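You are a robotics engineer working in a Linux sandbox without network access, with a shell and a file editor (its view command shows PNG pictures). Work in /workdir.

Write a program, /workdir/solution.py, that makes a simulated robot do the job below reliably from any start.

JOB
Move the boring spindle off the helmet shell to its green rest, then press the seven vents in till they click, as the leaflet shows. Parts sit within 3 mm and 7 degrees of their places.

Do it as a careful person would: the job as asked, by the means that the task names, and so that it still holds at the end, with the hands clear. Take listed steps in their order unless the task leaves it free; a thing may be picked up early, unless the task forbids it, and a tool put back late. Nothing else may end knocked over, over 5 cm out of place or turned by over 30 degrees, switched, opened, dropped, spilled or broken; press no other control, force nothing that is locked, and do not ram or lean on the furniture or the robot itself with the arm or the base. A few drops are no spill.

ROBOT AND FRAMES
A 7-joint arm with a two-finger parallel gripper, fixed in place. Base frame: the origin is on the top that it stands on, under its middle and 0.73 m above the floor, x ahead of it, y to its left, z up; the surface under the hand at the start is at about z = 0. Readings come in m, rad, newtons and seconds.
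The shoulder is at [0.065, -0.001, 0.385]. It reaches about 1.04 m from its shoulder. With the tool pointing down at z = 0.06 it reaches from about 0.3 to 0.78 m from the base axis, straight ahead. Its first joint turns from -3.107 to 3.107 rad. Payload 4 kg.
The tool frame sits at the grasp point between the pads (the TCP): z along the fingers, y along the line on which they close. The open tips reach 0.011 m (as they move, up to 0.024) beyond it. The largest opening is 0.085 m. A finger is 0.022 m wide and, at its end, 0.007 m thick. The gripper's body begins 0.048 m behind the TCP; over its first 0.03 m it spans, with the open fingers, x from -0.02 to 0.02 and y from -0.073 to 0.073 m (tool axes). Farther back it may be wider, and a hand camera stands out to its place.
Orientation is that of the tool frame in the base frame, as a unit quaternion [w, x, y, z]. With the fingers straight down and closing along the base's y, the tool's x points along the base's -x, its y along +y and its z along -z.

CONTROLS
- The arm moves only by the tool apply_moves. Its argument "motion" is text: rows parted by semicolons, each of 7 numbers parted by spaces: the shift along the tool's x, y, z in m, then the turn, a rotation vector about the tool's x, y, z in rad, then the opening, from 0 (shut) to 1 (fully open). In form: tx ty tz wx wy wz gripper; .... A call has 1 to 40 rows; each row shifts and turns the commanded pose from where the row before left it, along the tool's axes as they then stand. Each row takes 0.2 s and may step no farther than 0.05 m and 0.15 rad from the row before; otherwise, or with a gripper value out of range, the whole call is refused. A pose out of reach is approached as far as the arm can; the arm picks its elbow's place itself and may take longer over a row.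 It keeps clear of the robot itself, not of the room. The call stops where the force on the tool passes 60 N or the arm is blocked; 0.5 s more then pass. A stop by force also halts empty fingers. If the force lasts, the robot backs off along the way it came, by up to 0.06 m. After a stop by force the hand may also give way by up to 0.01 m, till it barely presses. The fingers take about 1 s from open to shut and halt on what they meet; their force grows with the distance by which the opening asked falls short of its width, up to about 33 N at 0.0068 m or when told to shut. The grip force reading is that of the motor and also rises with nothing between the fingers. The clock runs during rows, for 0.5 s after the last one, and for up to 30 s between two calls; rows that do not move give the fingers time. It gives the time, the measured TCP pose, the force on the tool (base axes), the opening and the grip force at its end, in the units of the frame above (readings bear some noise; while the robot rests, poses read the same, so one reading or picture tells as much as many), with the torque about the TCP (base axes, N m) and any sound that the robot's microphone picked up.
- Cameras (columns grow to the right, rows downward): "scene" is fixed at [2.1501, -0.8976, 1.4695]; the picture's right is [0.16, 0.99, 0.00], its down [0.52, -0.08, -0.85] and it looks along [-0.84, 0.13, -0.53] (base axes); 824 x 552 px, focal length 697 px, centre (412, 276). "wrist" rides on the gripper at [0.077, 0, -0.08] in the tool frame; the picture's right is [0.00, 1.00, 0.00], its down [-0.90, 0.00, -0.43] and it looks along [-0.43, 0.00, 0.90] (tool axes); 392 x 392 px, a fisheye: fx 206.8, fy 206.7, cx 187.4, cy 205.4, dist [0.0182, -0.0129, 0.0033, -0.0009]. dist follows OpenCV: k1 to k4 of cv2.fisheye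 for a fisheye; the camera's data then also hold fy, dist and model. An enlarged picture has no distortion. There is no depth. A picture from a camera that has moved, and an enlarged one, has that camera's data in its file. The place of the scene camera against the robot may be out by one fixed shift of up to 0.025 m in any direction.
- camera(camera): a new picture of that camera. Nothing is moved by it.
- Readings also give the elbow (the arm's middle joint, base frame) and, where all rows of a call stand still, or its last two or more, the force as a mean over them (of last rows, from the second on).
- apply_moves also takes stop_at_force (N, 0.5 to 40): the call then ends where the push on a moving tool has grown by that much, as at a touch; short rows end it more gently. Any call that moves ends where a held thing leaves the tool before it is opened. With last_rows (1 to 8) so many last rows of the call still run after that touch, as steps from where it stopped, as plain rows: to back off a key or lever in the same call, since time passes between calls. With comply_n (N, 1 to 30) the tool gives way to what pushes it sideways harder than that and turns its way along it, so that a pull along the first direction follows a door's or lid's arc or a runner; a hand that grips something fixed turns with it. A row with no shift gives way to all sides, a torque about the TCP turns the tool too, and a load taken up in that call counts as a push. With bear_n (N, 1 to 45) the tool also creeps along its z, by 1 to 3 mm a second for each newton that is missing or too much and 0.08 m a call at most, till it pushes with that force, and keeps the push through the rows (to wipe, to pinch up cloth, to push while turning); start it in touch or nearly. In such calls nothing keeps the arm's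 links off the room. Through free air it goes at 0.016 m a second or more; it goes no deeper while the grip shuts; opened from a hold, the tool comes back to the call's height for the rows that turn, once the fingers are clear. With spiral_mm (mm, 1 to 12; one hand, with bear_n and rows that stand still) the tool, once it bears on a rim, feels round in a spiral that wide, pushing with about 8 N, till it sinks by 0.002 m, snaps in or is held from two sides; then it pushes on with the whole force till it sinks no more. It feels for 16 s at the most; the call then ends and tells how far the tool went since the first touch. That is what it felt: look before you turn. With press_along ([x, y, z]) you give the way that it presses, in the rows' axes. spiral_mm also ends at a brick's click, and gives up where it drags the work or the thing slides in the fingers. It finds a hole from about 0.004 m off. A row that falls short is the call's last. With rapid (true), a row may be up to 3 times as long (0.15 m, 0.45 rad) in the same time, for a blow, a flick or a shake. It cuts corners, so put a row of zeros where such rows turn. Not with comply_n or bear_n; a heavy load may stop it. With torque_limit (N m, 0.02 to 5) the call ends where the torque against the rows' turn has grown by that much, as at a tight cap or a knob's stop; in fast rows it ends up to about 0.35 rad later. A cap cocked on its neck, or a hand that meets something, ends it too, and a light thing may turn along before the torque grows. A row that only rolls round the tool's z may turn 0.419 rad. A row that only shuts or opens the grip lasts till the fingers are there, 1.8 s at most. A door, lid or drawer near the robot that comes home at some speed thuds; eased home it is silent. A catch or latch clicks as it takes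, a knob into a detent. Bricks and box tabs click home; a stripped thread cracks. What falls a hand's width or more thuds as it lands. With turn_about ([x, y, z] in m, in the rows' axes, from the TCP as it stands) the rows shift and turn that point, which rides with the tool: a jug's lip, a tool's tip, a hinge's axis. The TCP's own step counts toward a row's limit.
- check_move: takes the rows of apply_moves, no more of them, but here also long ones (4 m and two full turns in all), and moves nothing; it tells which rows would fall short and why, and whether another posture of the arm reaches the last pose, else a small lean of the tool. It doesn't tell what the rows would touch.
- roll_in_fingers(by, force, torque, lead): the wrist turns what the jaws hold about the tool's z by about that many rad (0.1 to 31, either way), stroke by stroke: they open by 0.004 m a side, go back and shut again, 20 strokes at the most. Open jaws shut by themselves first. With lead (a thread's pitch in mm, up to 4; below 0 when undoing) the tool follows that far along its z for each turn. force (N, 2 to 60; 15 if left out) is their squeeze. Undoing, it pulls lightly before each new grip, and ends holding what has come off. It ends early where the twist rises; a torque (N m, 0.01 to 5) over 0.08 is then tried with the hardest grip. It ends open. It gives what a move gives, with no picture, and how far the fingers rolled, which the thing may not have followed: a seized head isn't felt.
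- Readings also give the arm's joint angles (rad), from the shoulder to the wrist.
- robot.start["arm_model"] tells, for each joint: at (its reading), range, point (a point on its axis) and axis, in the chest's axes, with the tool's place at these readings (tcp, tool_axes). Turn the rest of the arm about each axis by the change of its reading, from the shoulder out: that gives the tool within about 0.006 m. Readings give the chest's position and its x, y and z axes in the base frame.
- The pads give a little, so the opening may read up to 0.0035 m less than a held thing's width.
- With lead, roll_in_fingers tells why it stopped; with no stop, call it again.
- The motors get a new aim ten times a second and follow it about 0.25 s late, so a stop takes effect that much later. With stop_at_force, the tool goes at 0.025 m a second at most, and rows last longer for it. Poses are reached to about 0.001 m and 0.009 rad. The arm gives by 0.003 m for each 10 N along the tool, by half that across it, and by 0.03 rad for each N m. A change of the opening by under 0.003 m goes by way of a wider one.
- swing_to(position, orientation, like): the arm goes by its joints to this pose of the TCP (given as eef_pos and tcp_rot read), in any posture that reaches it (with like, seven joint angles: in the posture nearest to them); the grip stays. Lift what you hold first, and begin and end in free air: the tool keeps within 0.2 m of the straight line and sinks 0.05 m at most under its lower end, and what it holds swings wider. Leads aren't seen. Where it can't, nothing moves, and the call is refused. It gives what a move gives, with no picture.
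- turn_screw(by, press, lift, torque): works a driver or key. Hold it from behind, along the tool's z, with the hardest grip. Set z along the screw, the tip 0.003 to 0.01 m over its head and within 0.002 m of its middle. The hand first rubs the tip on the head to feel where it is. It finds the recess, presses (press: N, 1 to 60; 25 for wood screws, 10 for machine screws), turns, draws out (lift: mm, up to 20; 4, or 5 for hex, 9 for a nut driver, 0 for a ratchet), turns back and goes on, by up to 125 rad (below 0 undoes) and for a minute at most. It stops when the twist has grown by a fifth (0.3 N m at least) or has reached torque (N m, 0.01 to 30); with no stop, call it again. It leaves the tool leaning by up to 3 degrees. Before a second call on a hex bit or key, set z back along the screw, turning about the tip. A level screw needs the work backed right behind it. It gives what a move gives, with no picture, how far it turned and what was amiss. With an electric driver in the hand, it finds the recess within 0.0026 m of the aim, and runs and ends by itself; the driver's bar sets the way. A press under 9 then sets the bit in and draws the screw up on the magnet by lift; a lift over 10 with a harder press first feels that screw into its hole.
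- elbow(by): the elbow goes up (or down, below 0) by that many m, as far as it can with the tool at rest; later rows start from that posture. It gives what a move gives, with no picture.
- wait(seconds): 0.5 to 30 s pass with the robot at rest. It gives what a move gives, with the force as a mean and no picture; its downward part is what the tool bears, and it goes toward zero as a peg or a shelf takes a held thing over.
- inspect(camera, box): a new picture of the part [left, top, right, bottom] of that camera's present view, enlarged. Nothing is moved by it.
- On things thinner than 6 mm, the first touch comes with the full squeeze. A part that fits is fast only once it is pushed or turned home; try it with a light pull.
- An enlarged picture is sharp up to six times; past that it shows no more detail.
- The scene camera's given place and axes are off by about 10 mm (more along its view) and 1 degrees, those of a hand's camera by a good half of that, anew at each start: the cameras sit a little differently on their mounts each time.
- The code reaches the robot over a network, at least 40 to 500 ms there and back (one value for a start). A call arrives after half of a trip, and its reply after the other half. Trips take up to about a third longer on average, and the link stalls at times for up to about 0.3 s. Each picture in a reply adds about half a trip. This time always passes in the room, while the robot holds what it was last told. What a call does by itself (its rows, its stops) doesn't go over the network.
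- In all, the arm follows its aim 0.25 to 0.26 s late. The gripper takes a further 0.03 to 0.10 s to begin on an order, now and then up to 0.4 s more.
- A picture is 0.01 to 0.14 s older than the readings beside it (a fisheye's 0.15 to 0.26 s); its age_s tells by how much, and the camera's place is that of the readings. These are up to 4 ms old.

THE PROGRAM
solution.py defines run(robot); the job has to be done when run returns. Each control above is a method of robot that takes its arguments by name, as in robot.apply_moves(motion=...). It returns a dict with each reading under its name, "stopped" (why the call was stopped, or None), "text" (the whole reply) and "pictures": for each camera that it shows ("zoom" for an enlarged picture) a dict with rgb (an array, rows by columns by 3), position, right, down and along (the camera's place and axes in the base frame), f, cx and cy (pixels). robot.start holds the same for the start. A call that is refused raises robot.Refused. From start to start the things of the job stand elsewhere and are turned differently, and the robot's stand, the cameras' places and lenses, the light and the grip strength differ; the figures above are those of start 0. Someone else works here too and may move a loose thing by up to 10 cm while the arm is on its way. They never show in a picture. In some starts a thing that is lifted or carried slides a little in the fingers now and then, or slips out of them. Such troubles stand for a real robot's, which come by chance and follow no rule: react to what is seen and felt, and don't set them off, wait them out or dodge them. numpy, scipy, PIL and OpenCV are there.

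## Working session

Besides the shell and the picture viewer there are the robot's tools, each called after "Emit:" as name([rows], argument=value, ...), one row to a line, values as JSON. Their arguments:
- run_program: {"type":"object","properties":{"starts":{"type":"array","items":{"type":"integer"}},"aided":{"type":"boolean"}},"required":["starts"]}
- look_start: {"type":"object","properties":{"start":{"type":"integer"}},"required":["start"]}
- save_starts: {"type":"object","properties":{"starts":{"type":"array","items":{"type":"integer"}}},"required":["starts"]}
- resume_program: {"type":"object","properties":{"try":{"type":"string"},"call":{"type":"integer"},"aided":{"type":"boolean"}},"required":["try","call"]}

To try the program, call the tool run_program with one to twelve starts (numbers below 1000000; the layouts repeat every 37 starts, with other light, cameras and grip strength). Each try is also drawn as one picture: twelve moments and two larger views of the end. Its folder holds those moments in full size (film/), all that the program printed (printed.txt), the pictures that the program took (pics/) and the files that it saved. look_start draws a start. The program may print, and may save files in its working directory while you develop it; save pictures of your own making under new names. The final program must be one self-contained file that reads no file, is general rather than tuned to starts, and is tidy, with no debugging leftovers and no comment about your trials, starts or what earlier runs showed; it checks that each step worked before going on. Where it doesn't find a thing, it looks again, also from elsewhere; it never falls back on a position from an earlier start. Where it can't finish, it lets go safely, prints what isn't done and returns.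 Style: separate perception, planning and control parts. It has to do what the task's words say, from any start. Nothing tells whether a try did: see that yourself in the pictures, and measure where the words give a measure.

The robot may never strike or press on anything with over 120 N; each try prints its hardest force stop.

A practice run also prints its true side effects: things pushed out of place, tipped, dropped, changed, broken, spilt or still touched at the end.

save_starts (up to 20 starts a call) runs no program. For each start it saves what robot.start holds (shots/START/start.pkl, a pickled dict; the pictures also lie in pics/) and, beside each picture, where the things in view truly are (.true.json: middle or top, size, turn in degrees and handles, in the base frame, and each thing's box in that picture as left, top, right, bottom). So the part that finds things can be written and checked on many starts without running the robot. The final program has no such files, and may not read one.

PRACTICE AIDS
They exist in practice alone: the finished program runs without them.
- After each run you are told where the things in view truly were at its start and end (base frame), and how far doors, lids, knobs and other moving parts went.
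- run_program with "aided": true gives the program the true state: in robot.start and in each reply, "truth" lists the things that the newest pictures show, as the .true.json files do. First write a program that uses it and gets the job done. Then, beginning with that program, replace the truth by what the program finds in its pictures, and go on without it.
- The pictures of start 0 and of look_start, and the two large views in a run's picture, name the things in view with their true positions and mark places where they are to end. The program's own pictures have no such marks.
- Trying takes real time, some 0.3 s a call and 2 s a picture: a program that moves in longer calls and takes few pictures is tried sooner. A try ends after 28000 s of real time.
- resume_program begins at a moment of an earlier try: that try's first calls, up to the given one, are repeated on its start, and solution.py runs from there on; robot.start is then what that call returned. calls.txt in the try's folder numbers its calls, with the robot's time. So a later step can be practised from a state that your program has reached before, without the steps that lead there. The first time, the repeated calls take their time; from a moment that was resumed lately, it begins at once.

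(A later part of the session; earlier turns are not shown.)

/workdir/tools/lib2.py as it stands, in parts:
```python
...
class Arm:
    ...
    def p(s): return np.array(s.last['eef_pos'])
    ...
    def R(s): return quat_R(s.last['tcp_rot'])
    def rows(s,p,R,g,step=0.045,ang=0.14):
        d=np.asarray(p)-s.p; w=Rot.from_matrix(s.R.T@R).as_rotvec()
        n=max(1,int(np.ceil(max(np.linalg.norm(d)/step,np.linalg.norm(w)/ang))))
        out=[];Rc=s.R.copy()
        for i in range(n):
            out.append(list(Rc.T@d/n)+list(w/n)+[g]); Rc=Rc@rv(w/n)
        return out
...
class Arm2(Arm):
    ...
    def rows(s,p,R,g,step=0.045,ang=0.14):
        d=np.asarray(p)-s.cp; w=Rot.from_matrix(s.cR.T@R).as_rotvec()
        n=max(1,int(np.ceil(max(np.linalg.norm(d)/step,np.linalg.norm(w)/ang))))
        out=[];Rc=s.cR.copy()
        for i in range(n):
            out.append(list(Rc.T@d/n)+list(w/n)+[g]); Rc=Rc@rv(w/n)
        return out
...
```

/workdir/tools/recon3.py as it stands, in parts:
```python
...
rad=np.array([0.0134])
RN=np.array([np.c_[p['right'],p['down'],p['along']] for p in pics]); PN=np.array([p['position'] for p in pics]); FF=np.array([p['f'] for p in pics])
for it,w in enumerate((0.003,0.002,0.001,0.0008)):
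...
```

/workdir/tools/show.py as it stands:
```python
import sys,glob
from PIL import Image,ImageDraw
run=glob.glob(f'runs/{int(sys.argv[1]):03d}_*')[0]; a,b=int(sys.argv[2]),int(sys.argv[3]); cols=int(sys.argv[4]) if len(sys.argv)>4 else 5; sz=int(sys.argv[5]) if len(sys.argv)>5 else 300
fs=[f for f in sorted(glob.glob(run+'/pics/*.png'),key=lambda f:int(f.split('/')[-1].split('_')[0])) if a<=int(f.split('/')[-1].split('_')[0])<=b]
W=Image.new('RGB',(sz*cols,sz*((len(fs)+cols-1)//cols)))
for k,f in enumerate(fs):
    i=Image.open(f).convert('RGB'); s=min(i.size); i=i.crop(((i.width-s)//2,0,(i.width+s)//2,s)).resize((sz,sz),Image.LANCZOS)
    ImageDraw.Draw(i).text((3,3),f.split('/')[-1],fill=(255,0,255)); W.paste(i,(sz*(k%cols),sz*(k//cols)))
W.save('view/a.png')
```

View /workdir/view/a.png

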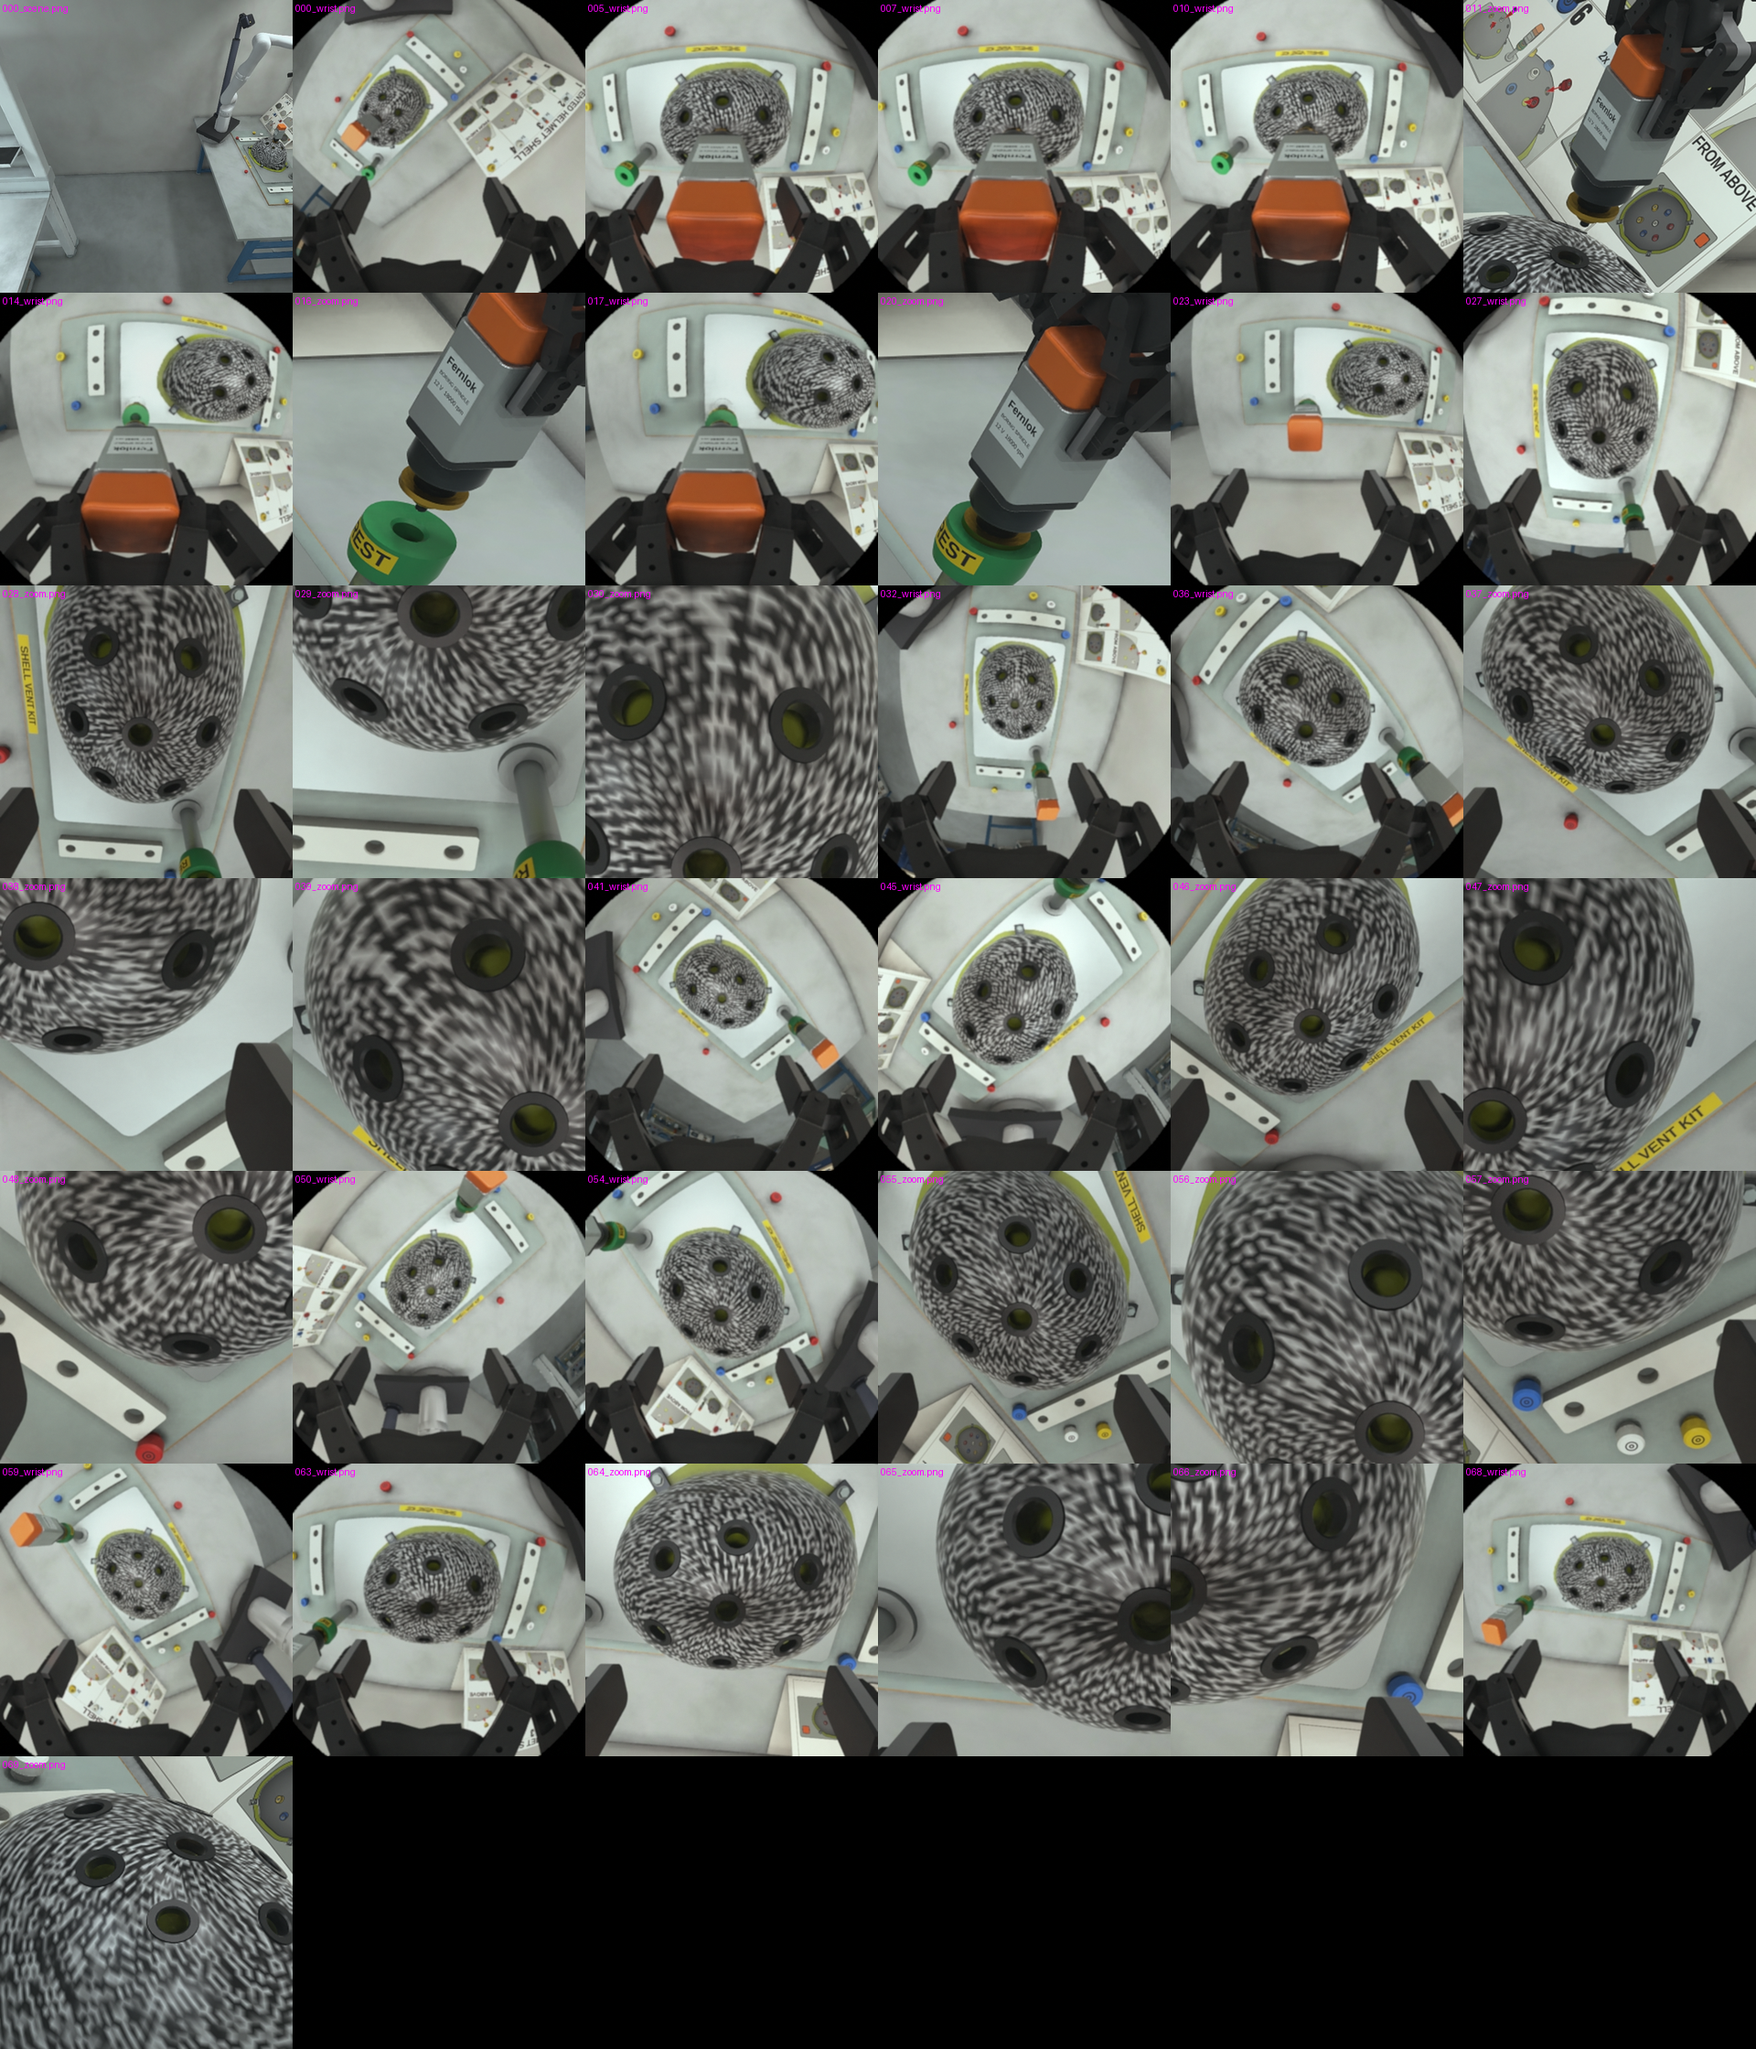

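```bash
cd /workdir; python - <<'EOF'
from PIL import Image
r='runs/007_start8/pics/'
a=[Image.open(r+f+'.png').convert('RGB') for f in ('016_zoom','011_zoom','010_wrist','023_wrist')]
W=Image.new('RGB',(1650,1350))
W.paste(a[0],(0,0));W.paste(a[1],(825,0));W.paste(a[2].resize((784,784),Image.LANCZOS),(0,560));W.paste(a[3].resize((784,784),Image.LANCZOS),(825,560));W.save('view/a.png')
EOF
python tools/show.py 6 0 99 6 320; cp view/a.png view/b.png; python - <<'EOF'
from PIL import Image
r='/workdir/runs/007_start8/pics/'
a=[Image.open(r+f+'.png').convert('RGB') for f in ('016_zoom','011_zoom','010_wrist','023_wrist')]
W=Image.new('RGB',(1650,1350))
W.paste(a[0],(0,0));W.paste(a[1],(825,0));W.paste(a[2].resize((784,784),Image.LANCZOS),(0,560));W.paste(a[3].resize((784,784),Image.LANCZOS),(825,560));W.save('/workdir/view/a.png')
EOF
```

```text
(no output)
```

View /workdir/view/a.png

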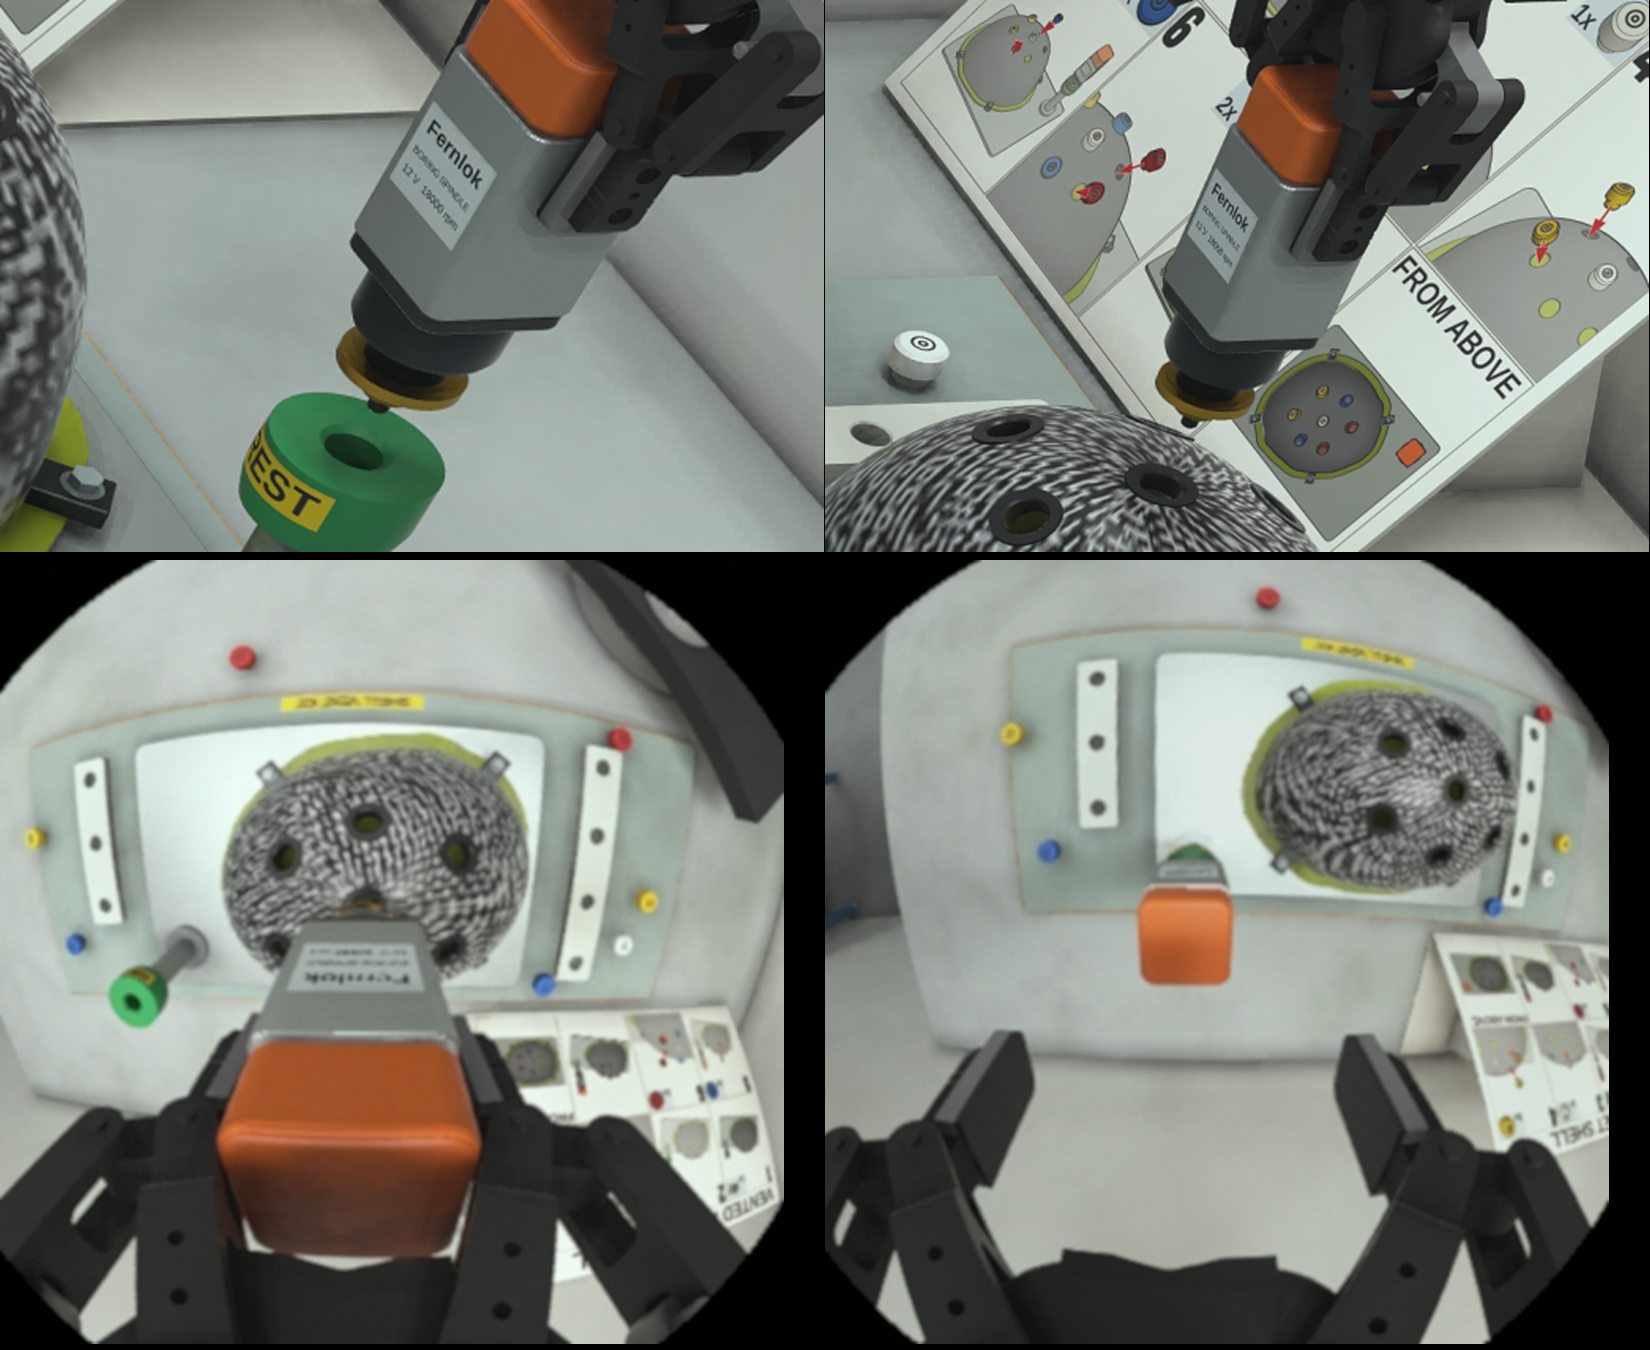

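View /workdir/view/b.png

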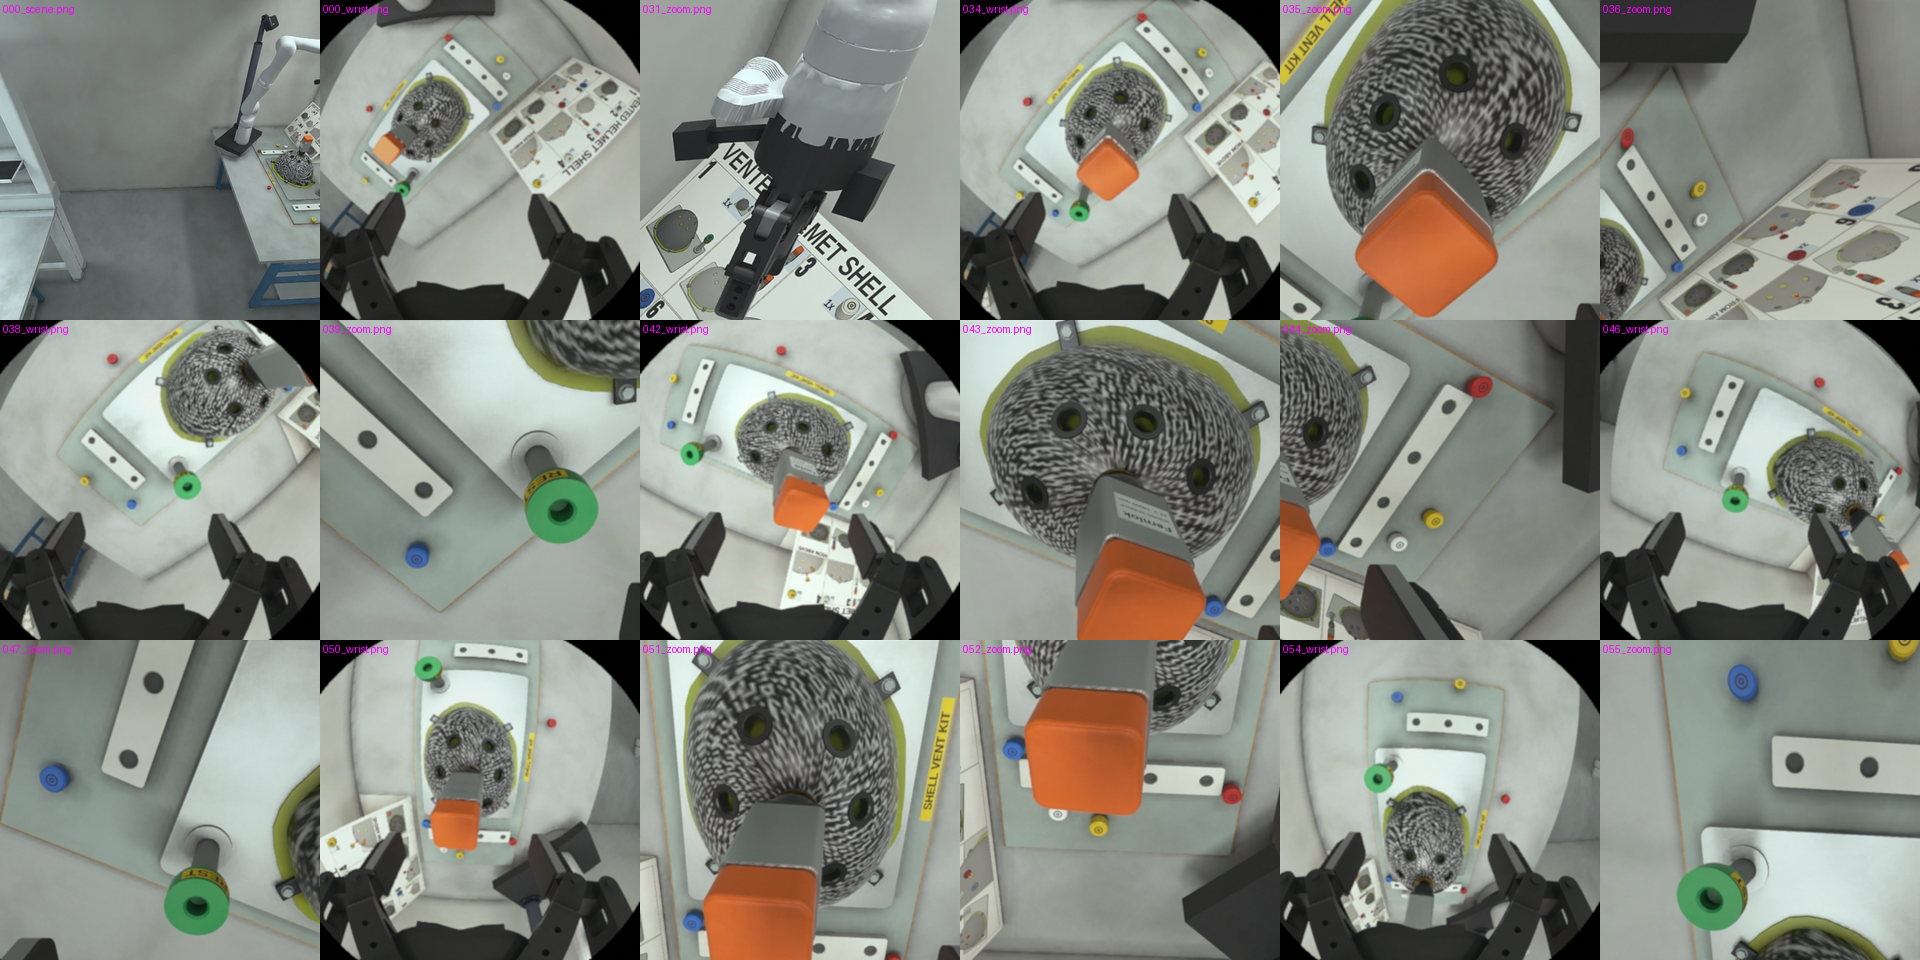

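```bash
cd /workdir; rm src/*; cat > src/00_head.py <<'EOF'
"""Vented helmet shell: park the boring spindle on its rest, then press the seven vents in.

Sections: geometry, drawings, perception, planning, control, the job.
Lengths are in m and angles in rad; coordinates are the base frame's unless named otherwise.
"""
from dataclasses import dataclass, replace

import cv2
import numpy as np
from scipy.ndimage import map_coordinates, maximum_filter
from scipy.optimize import least_squares, minimize
from scipy.sparse.csgraph import dijkstra
from scipy.spatial.transform import Rotation

# ======================================================================================
# Geometry
# ======================================================================================

EX, EY, UP = np.eye(3)


def dot(a, b):
    return np.einsum("...i,...i->...", a, b)


def norm(v):
    return np.sqrt(dot(v, v))


def unit(v):
    v = np.asarray(v, float)
    return v / np.maximum(norm(v), 1e-12)[..., None]


def angle(a, b):
    return np.arccos(np.clip(dot(unit(a), unit(b)), -1, 1))


def wrap(angles):
    return (angles + np.pi) % (2 * np.pi) - np.pi


def turn(vectors):
    """Rotation matrices of rotation vectors."""
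    vectors = np.asarray(vectors, float)
    return Rotation.from_rotvec(vectors.reshape(-1, 3)).as_matrix().reshape(*vectors.shape, 3)


def turn_about(axis, angles):
    return turn(np.multiply.outer(angles, axis))


def turn_onto(a, b):
    """The least rotation that takes direction a onto direction b."""
    axis = np.cross(a, b)
    return turn((unit(axis) if norm(axis) > 1e-9 else across(a)[0]) * angle(a, b))


def across(axis):
    """Two unit vectors square to the axis and to each other; the first one is level."""
    first = unit(np.cross(UP, axis)) if norm(axis[:2]) > 1e-6 else EY
    return first, np.cross(axis, first)


def circle(count):
    return np.linspace(0, 2 * np.pi, count, endpoint=False)


def spokes(axis, count):
    a, b = across(axis)
    return np.outer(np.cos(circle(count)), a) + np.outer(np.sin(circle(count)), b)


def grid(*axes):
    return np.stack(np.meshgrid(*axes, indexing="ij"), -1).reshape(-1, len(axes))


def steps(low, high, step):
    return np.arange(low, high + step / 2, step)


@dataclass(eq=False)
class Frame:
    """A place and three axes (the columns of R)."""
    p: np.ndarray
    R: np.ndarray

    def out(self, local):
        return self.p + np.asarray(local) @ self.R.T

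    def local(self, points):
        return (points - self.p) @ self.R

    def shifted(self, by):
        return Frame(self.p + by, self.R)

    def backed(self, distance):
        return self.shifted(-distance * self.R[:, 2])


def level_frame(x, y, yaw):
    return Frame(np.array([x, y, 0.0]), turn(UP * yaw))


@dataclass(eq=False)
class Part:
    """A round thing. For a vent: the middle of its head, and its axis from stem to head."""
    centre: np.ndarray
    axis: np.ndarray
    colour: str = ""
    score: float = 0.0

    def within(self, frame):
        return replace(self, centre=frame.local(self.centre), axis=self.axis @ frame.R)

    def out_of(self, frame):
        return replace(self, centre=frame.out(self.centre), axis=frame.R @ self.axis)

    def shifted(self, by):
        return replace(self, centre=self.centre + by)


# ======================================================================================
# Drawings
# ======================================================================================

# A vent's outline as (radius, height over the middle of its head), from stem to top.
VENT_PROFILE = np.array([(0.0064, -0.0155), (0.0078, -0.0141), (0.0078, -0.0065),
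                         (0.012, -0.0065), (0.012, 0.0043), (0.0102, 0.0065)])
VENT_TARGET_RINGS = (0.00233, 0.00424, 0.0055)
HEAD_RADIUS, HEAD_HALF, STEM_RADIUS, STEM_LENGTH = 0.012, 0.0065, 0.0078, 0.009


def vent_height(axis):
    """How high the middle of a vent's head stands over its lowest point."""
    return np.max(VENT_PROFILE @ [norm(axis[:2]), -axis[2]])


# The jig's frame lies under the crown hole, with x towards the rest and y towards the leaflet.
# The collars are listed in the leaflet's order, each with the colour of its vent.
COLLARS = [Part(np.array(centre), unit(axis), colour) for colour, centre, axis in (
    ("white", (0.0, 0.0, 0.181), (0, 0, 1)),
    ("yellow", (-0.0535, -0.030, 0.167), (-0.42, -0.35, 1)),
    ("yellow", (-0.0535, 0.030, 0.167), (-0.42, 0.35, 1)),
    ("blue", (-0.001, -0.050, 0.1675), (0, -0.66, 1)),
    ("blue", (-0.001, 0.050, 0.1675), (0, 0.66, 1)),
    ("red", (0.049, -0.029, 0.1675), (0.42, -0.37, 1)),
    ("red", (0.049, 0.029, 0.1675), (0.42, 0.37, 1)))]
COLLAR_RADIUS = 0.0134
RACKS = [grid([-0.2285], steps(-0.1106, 0.0994, 0.07), [0.022]),
         grid([0.2923], steps(-0.1053, 0.0347, 0.07), [0.022])]
RACK_HOLE_RADIUS = 0.0083
REST_TOP, REST_RADIUS, REST_DEPTH = np.array([0.1915, 0.0851, 0.146]), 0.024, 0.024
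SHELL_CENTRE, SHELL_HALF = np.array([0, 0, 0.025]), np.array([0.145, 0.117, 0.155])
# Board, jig plate and racks as (x from, x to, y from, y to, top).
SLABS = np.array([(-0.364, 0.396, -0.164, 0.156, 0.010), (-0.163, 0.232, -0.129, 0.131, 0.020),
                  (-0.250, -0.207, -0.132, 0.121, 0.022), (0.271, 0.314, -0.127, 0.056, 0.022)])
CLAMPS = grid([-0.117, 0.111], [-0.097, 0.097], [0.03])
# Convex bodies as faces (outward normal, offset): the leaflet on its stand and the two walls.
SURROUNDINGS = [np.array([(1, 0, 0, -0.105), (0, -0.805, 0.593, -0.130), (0, 0, 1, 0.275)]),
                np.array([(1, 0, 0, -0.60)]), np.array([(0, -1, 0, -0.37)])]

# The spindle's heights are over the flange that it stands on.
SPINDLE_TOP, SPINDLE_GRIP, SPINDLE_BIT, CAP_DEPTH = 0.138, 0.104, 0.017, 0.026
SPINDLE_WIDTH, CAP_WIDTH = 0.049, 0.044

# The robot: its links, its joint ranges, and the stand as a box and as upright cylinders
# (x, y, radius, from z, to z).
SHOULDER, UPPER_ARM, FOREARM, HAND_LENGTH = np.array([0.06, 0, 0.3848]), 0.4208, 0.3143, 0.3095
JOINT_LOW = np.array([-3.05, -2.19, -3.05, 0.04, -3.05, -2.04, -3.05])
JOINT_HIGH = np.array([3.05, 2.19, 3.05, 2.53, 3.05, 2.04, 3.05])
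STAND_PLATE = np.array([(-0.10, -0.14, 0.07), (0.11, 0.21, 0.10)])
STAND_POSTS = [(0, 0, 0.11, -0.1, 0.07), (0.06, 0, 0.05, 0.1, 0.44),
               (-0.067, 0.167, 0.045, 0.1, 0.13), (-0.067, 0.167, 0.03, 0.1, 1.2)]
CAMERA = Frame(np.array([0.077, 0, -0.08]), np.c_[EY, unit([-0.9027, 0, -0.4302]),
                                                  unit([-0.4302, 0, 0.9027])])
TOOL_DOWN = np.diag([-1.0, 1.0, -1.0])
PAD_HALF, PAD_TIP, FULL_OPENING = 0.011, 0.024, 0.085


def hand_balls(opening):
    """The hand in the tool frame, as balls (x, y, z, radius) that include a small margin."""
    w = opening / 2
    pad = grid([-PAD_HALF, 0, PAD_HALF], [w, w + 0.007], [PAD_TIP], [0.001])
    side = np.r_[pad, grid([-0.0075, 0.0075], [w + 0.0035], [0.016, 0.004], [0.0055]),
                 [(0, w + 0.007, 0.010, 0.009), (0, w + 0.009, -0.006, 0.013),
                  (0, w + 0.017, -0.027, 0.023), (0, 0.045, -0.055, 0.027),
                  (0, 0.043, -0.082, 0.028), (0, 0.015, -0.072, 0.03),
                  (-0.042, 0.012, -0.102, 0.03), (0.055, 0.028, -0.152, 0.034)]]
    middle = grid([0], [0], steps(-0.31, -0.11, 0.04), [0.052])
    return np.r_[side, side * [1, -1, 1, 1], middle, [(0.08, 0, -0.096, 0.036)]]


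EOF
cat > src/10_cam.py <<'EOF'
# ======================================================================================
# Perception
# ======================================================================================

class Picture:
    """An image with its camera. `mount` is the camera's error: a shift and a turn."""

    def __init__(self, data, mount=np.zeros(6)):
        self.data = data
        self.rgb = np.asarray(data["rgb"], np.float32)
        axes = Rotation.from_matrix(np.c_[data["right"], data["down"], data["along"]])
        self.given = Frame(np.array(data["position"], float), axes.as_matrix())
        self.camera = Frame(self.given.out(mount[:3]), self.given.R @ turn(mount[3:]))
        self.focal = np.array([data["f"], data.get("fy", data["f"])])
        self.middle = np.array([data["cx"], data["cy"]]) - 0.5
        self.fisheye = data.get("model") == "fisheye"

    def _stretch(self, theta):
        return np.polyval(np.r_[self.data["dist"][::-1], 1], theta ** 2)

    def project(self, points):
        v = self.camera.local(points)
        if not self.fisheye:
            return v[..., :2] / np.maximum(v[..., 2:], 1e-6) * self.focal + self.middle
        theta = np.arctan2(norm(v[..., :2]), v[..., 2])
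        return unit(v[..., :2]) * (theta * self._stretch(theta))[..., None] * self.focal + self.middle

    def rays(self, pixels):
        xy = (np.asarray(pixels, float) - self.middle) / self.focal
        if not self.fisheye:
            return unit(np.concatenate([xy, np.ones_like(xy[..., :1])], -1)) @ self.camera.R.T
        theta = norm(xy)
        for _ in range(6):
            theta = norm(xy) / self._stretch(theta)
        theta = theta[..., None]
        return np.concatenate([unit(xy) * np.sin(theta), np.cos(theta)], -1) @ self.camera.R.T

    def on_plane(self, pixels, height):
        rays = self.rays(pixels)
        return self.camera.p + rays * (height - self.camera.p[2]) / rays[..., 2:]

    def pixel_size(self, points):
        return norm(points - self.camera.p) / self.focal[0]

    def shows(self, points, radius):
        """Whether things of that radius at the points lie wholly within the picture."""
        pixels, border = self.project(points), (radius / self.pixel_size(points))[..., None]
        size = np.array(self.rgb.shape[1::-1])
        return np.all((pixels > border) & (pixels < size - border), -1)

    def colours(self, points):
        """The colours seen at an (n, m, 3) array of points."""
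        pixels = self.project(points).astype(np.float32)
        return cv2.remap(self.rgb, pixels, None, cv2.INTER_LINEAR, borderMode=cv2.BORDER_REPLICATE)

    def plane(self, centre, a, b, offsets):
        """The picture as painted on the plane through the centre; a runs along its rows."""
        return self.colours(centre + offsets[None, :, None] * a + offsets[:, None, None] * b)

    def patch(self, point, step, half):
        """A pinhole picture aimed at the point, with `step` m to a pixel there."""
        along = unit(point - self.camera.p)
        right = unit(np.cross(self.camera.R[:, 1], along))
        down = np.cross(along, right)
        fine = max(1, round(step / self.pixel_size(point)))
        size = 2 * int(half / step)
        offsets = (np.arange(size * fine) + 0.5 - size * fine / 2) * step / fine
        rgb = cv2.resize(self.plane(point, right, down, offsets), (size, size),
                         interpolation=cv2.INTER_AREA)
        return Picture(dict(rgb=rgb, position=self.camera.p, right=right, down=down, along=along,
                            f=norm(point - self.camera.p) / step, cx=size / 2, cy=size / 2))


def sample(image, pixels):
    return map_coordinates(image, [pixels[..., 1], pixels[..., 0]], order=1, mode="nearest")


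HUES = {"red": (0, 14), "orange": (21, 11), "yellow": (50, 16), "green": (140, 30), "blue": (220, 28)}


def has_colour(rgb, name):
    hue, saturation, value = np.moveaxis(cv2.cvtColor(rgb / 255, cv2.COLOR_RGB2HSV), -1, 0)
    if name == "white":
        return (saturation < 0.3) & (value > 0.15)
    middle, width = HUES[name]
    return (np.abs((hue - middle + 180) % 360 - 180) < width) & (saturation > 0.35) & (value > 0.12)


def blobs(picture, colour, height, width):
    """Patches of a colour that could be a thing of that width and height: (place, misfit)."""
    mask = cv2.morphologyEx(has_colour(picture.rgb, colour).astype(np.uint8), cv2.MORPH_OPEN,
                            np.ones((3, 3), np.uint8))
    _, _, stats, centres = cv2.connectedComponentsWithStats(mask)
    found = []
    for area, centre in zip(stats[1:, cv2.CC_STAT_AREA], centres[1:]):
        place = picture.on_plane(centre, height)
        misfit = abs(np.log(np.sqrt(area) * picture.pixel_size(place) / width))
        if picture.rays(centre)[2] < -0.1 and misfit < 0.6:
            found.append((place, misfit))
    return found


def find_jig(picture):
    """The jig's frame, roughly, from the spindle's orange cap and the green rest; or None."""
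    cap_height = COLLARS[0].centre[2] + SPINDLE_TOP - CAP_DEPTH / 2
    best, least = None, np.inf
    for cap, cap_misfit in blobs(picture, "orange", cap_height, CAP_WIDTH):
        for rest, rest_misfit in blobs(picture, "green", REST_TOP[2] - REST_DEPTH / 3, 0.04):
            span = (rest - cap)[:2]
            stretch = abs(norm(span) - norm(REST_TOP[:2]))
            misfit = cap_misfit + rest_misfit + stretch / 0.03
            if stretch < 0.035 and misfit < least:
                yaw = np.arctan2(span[1], span[0]) - np.arctan2(REST_TOP[1], REST_TOP[0])
                best, least = level_frame(cap[0], cap[1], yaw), misfit
    return best


def find_cap(picture, top):
    """The frame of the spindle's square top, seen from above near that point; or None."""
    offsets = steps(-0.06, 0.06, 0.0004)
    mask = has_colour(picture.plane(top, EX, EY, offsets), "orange").astype(np.uint8)
    mask = cv2.morphologyEx(mask, cv2.MORPH_OPEN, np.ones((9, 9), np.uint8))
    for contour in cv2.findContours(mask, cv2.RETR_EXTERNAL, cv2.CHAIN_APPROX_NONE)[0]:
        (u, v), sides, degrees = cv2.minAreaRect(contour)
        if np.all(np.abs(np.array(sides) * 0.0004 - CAP_WIDTH) < 0.005):
            place = top + np.array([u * 0.0004 + offsets[0], v * 0.0004 + offsets[0], 0])
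            return Frame(place, turn(UP * np.radians(degrees)))
    return None


EOF
cat > tools/load.py <<'EOF'
import sys,pickle,time,json,glob,os
for _f in sorted(glob.glob('/workdir/src/*.py')): exec(compile(open(_f).read(),_f,'exec'))
np.set_printoptions(precision=4,suppress=True,linewidth=170)
from PIL import Image
def ld(f):
    d=json.load(open(f+'.json')); d={k:np.array(v) if isinstance(v,list) else v for k,v in d.items()}; d['rgb']=np.array(Image.open(f+'.png').convert('RGB')); return d
def truth(s):
    t=json.load(open(f'/workdir/shots/{s%37}/pics/000_scene.true.json'))['things']; t2=json.load(open(f'/workdir/shots/{s%37}/pics/000_wrist.true.json'))['things']
    sp=[x for x in t+t2 if 'spindle' in x['name']][0]
    vs=[]
    for x in t+t2:
        if x['name'].endswith(' vent') and not any(x['centre']==y['centre'] for y in vs): vs.append(x)
    return level_frame(sp['centre'][0],sp['centre'][1],np.radians(sp['yaw'])),vs
def yaw_of(f): return np.degrees(np.arctan2(f.R[1,0],f.R[0,0]))
EOF
cat > tools/tjig.py <<'EOF'
exec(open('/workdir/tools/load.py').read())
for s in range(37):
    d=pickle.load(open(f'shots/{s}/start.pkl','rb')); J,_=truth(s); o=f'{s:2d}'
    for c in ('wrist','scene'):
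        j=find_jig(Picture(d['pictures'][c]))
        o+=f'  {c} '+('None'.ljust(30) if j is None else f'{((j.p-J.p)[:2]*1000).round(0)} {np.degrees(wrap(np.radians(yaw_of(j)-yaw_of(J)))):.1f}'.ljust(30))
    print(o)
EOF
python tools/tjig.py
```

```text
 0  wrist [-13.  -1.] -0.6                scene [-35.  50.] -1.7              
 1  wrist None                            scene [  6. 127.] -4.9              
 2  wrist None                            scene [ 32. -46.] 4.4               
 3  wrist [23. -8.] 4.5                   scene [ 3. 22.] -0.1                
 4  wrist [-7.  5.] 1.5                   scene [ 27. -55.] 0.6               
 5  wrist None                            scene [14. 29.] 0.6                 
 6  wrist None                            scene [-7. 49.] 1.0                 
 7  wrist [-10.  -8.] 2.5                 scene [ 34. -36.] 0.1               
 8  wrist [-9. -8.] 0.2                   scene [  7. -14.] 1.7               
 9  wrist None                            scene [ 27. -15.] 2.5               
10  wrist None                            scene [ 44. -34.] 4.1               
11  wrist [-17. -22.] 5.0                 scene [ 27. -29.] -0.2              
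12  wrist None                            scene [-29. -12.] -0.4              
13  wrist [ -3. -37.] 6.6                 scene [  4. -44.] 6.1               
14  wrist [-17.  -1.] 5.5                 scene [16.  8.] 1.2                 
15  wrist [ 2. -0.] 0.8                   scene [ 13. -25.] 0.9               
16  wrist [ -5. -20.] 3.7                 scene [ -1. -19.] 1.6               
17  wrist [-9. 15.] -2.8                  scene [-20.  43.] 1.7               
18  wrist [5. 5.] 1.3                     scene [-14.  35.] -0.8              
19  wrist [ 9. -8.] 5.1                   scene [22. 26.] 3.9                 
20  wrist None                            scene [ 29. -30.] 6.3               
21  wrist [5. 6.] 1.0                     scene [-48. -12.] -2.4              
22  wrist [-31.   1.] -2.7                scene [-3.  8.] 0.8                 
23  wrist [  2. -13.] 5.1                 scene [-18.  21.] 4.3               
24  wrist [-8. -3.] 3.5                   scene [-10.  24.] -0.6              
25  wrist None                            scene [ -3. -69.] 6.0               
26  wrist None                            scene [-27. -23.] 0.4               
27  wrist None                            scene [-4.  4.] 0.6                 
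28  wrist [5. 2.] -1.0                    scene [-53.  -5.] -0.1              
29  wrist [-15.   1.] -1.7                scene [83.  6.] 1.7                 
30  wrist [-10.   1.] -0.1                scene [-44.   1.] -1.3              
31  wrist [  3. -10.] 0.0                 scene None                          
32  wrist [-4. -2.] -0.0                  scene [-20.  70.] 0.9               
33  wrist [-7.  0.] -0.6                  scene [  0. -42.] 2.2               
34  wrist None                            scene [ 8. -4.] 0.9                 
35  wrist None                            scene [24. 14.] 0.1                 
36  wrist [-5.  5.] -1.3                  scene [-43.  38.] 2.0               
```

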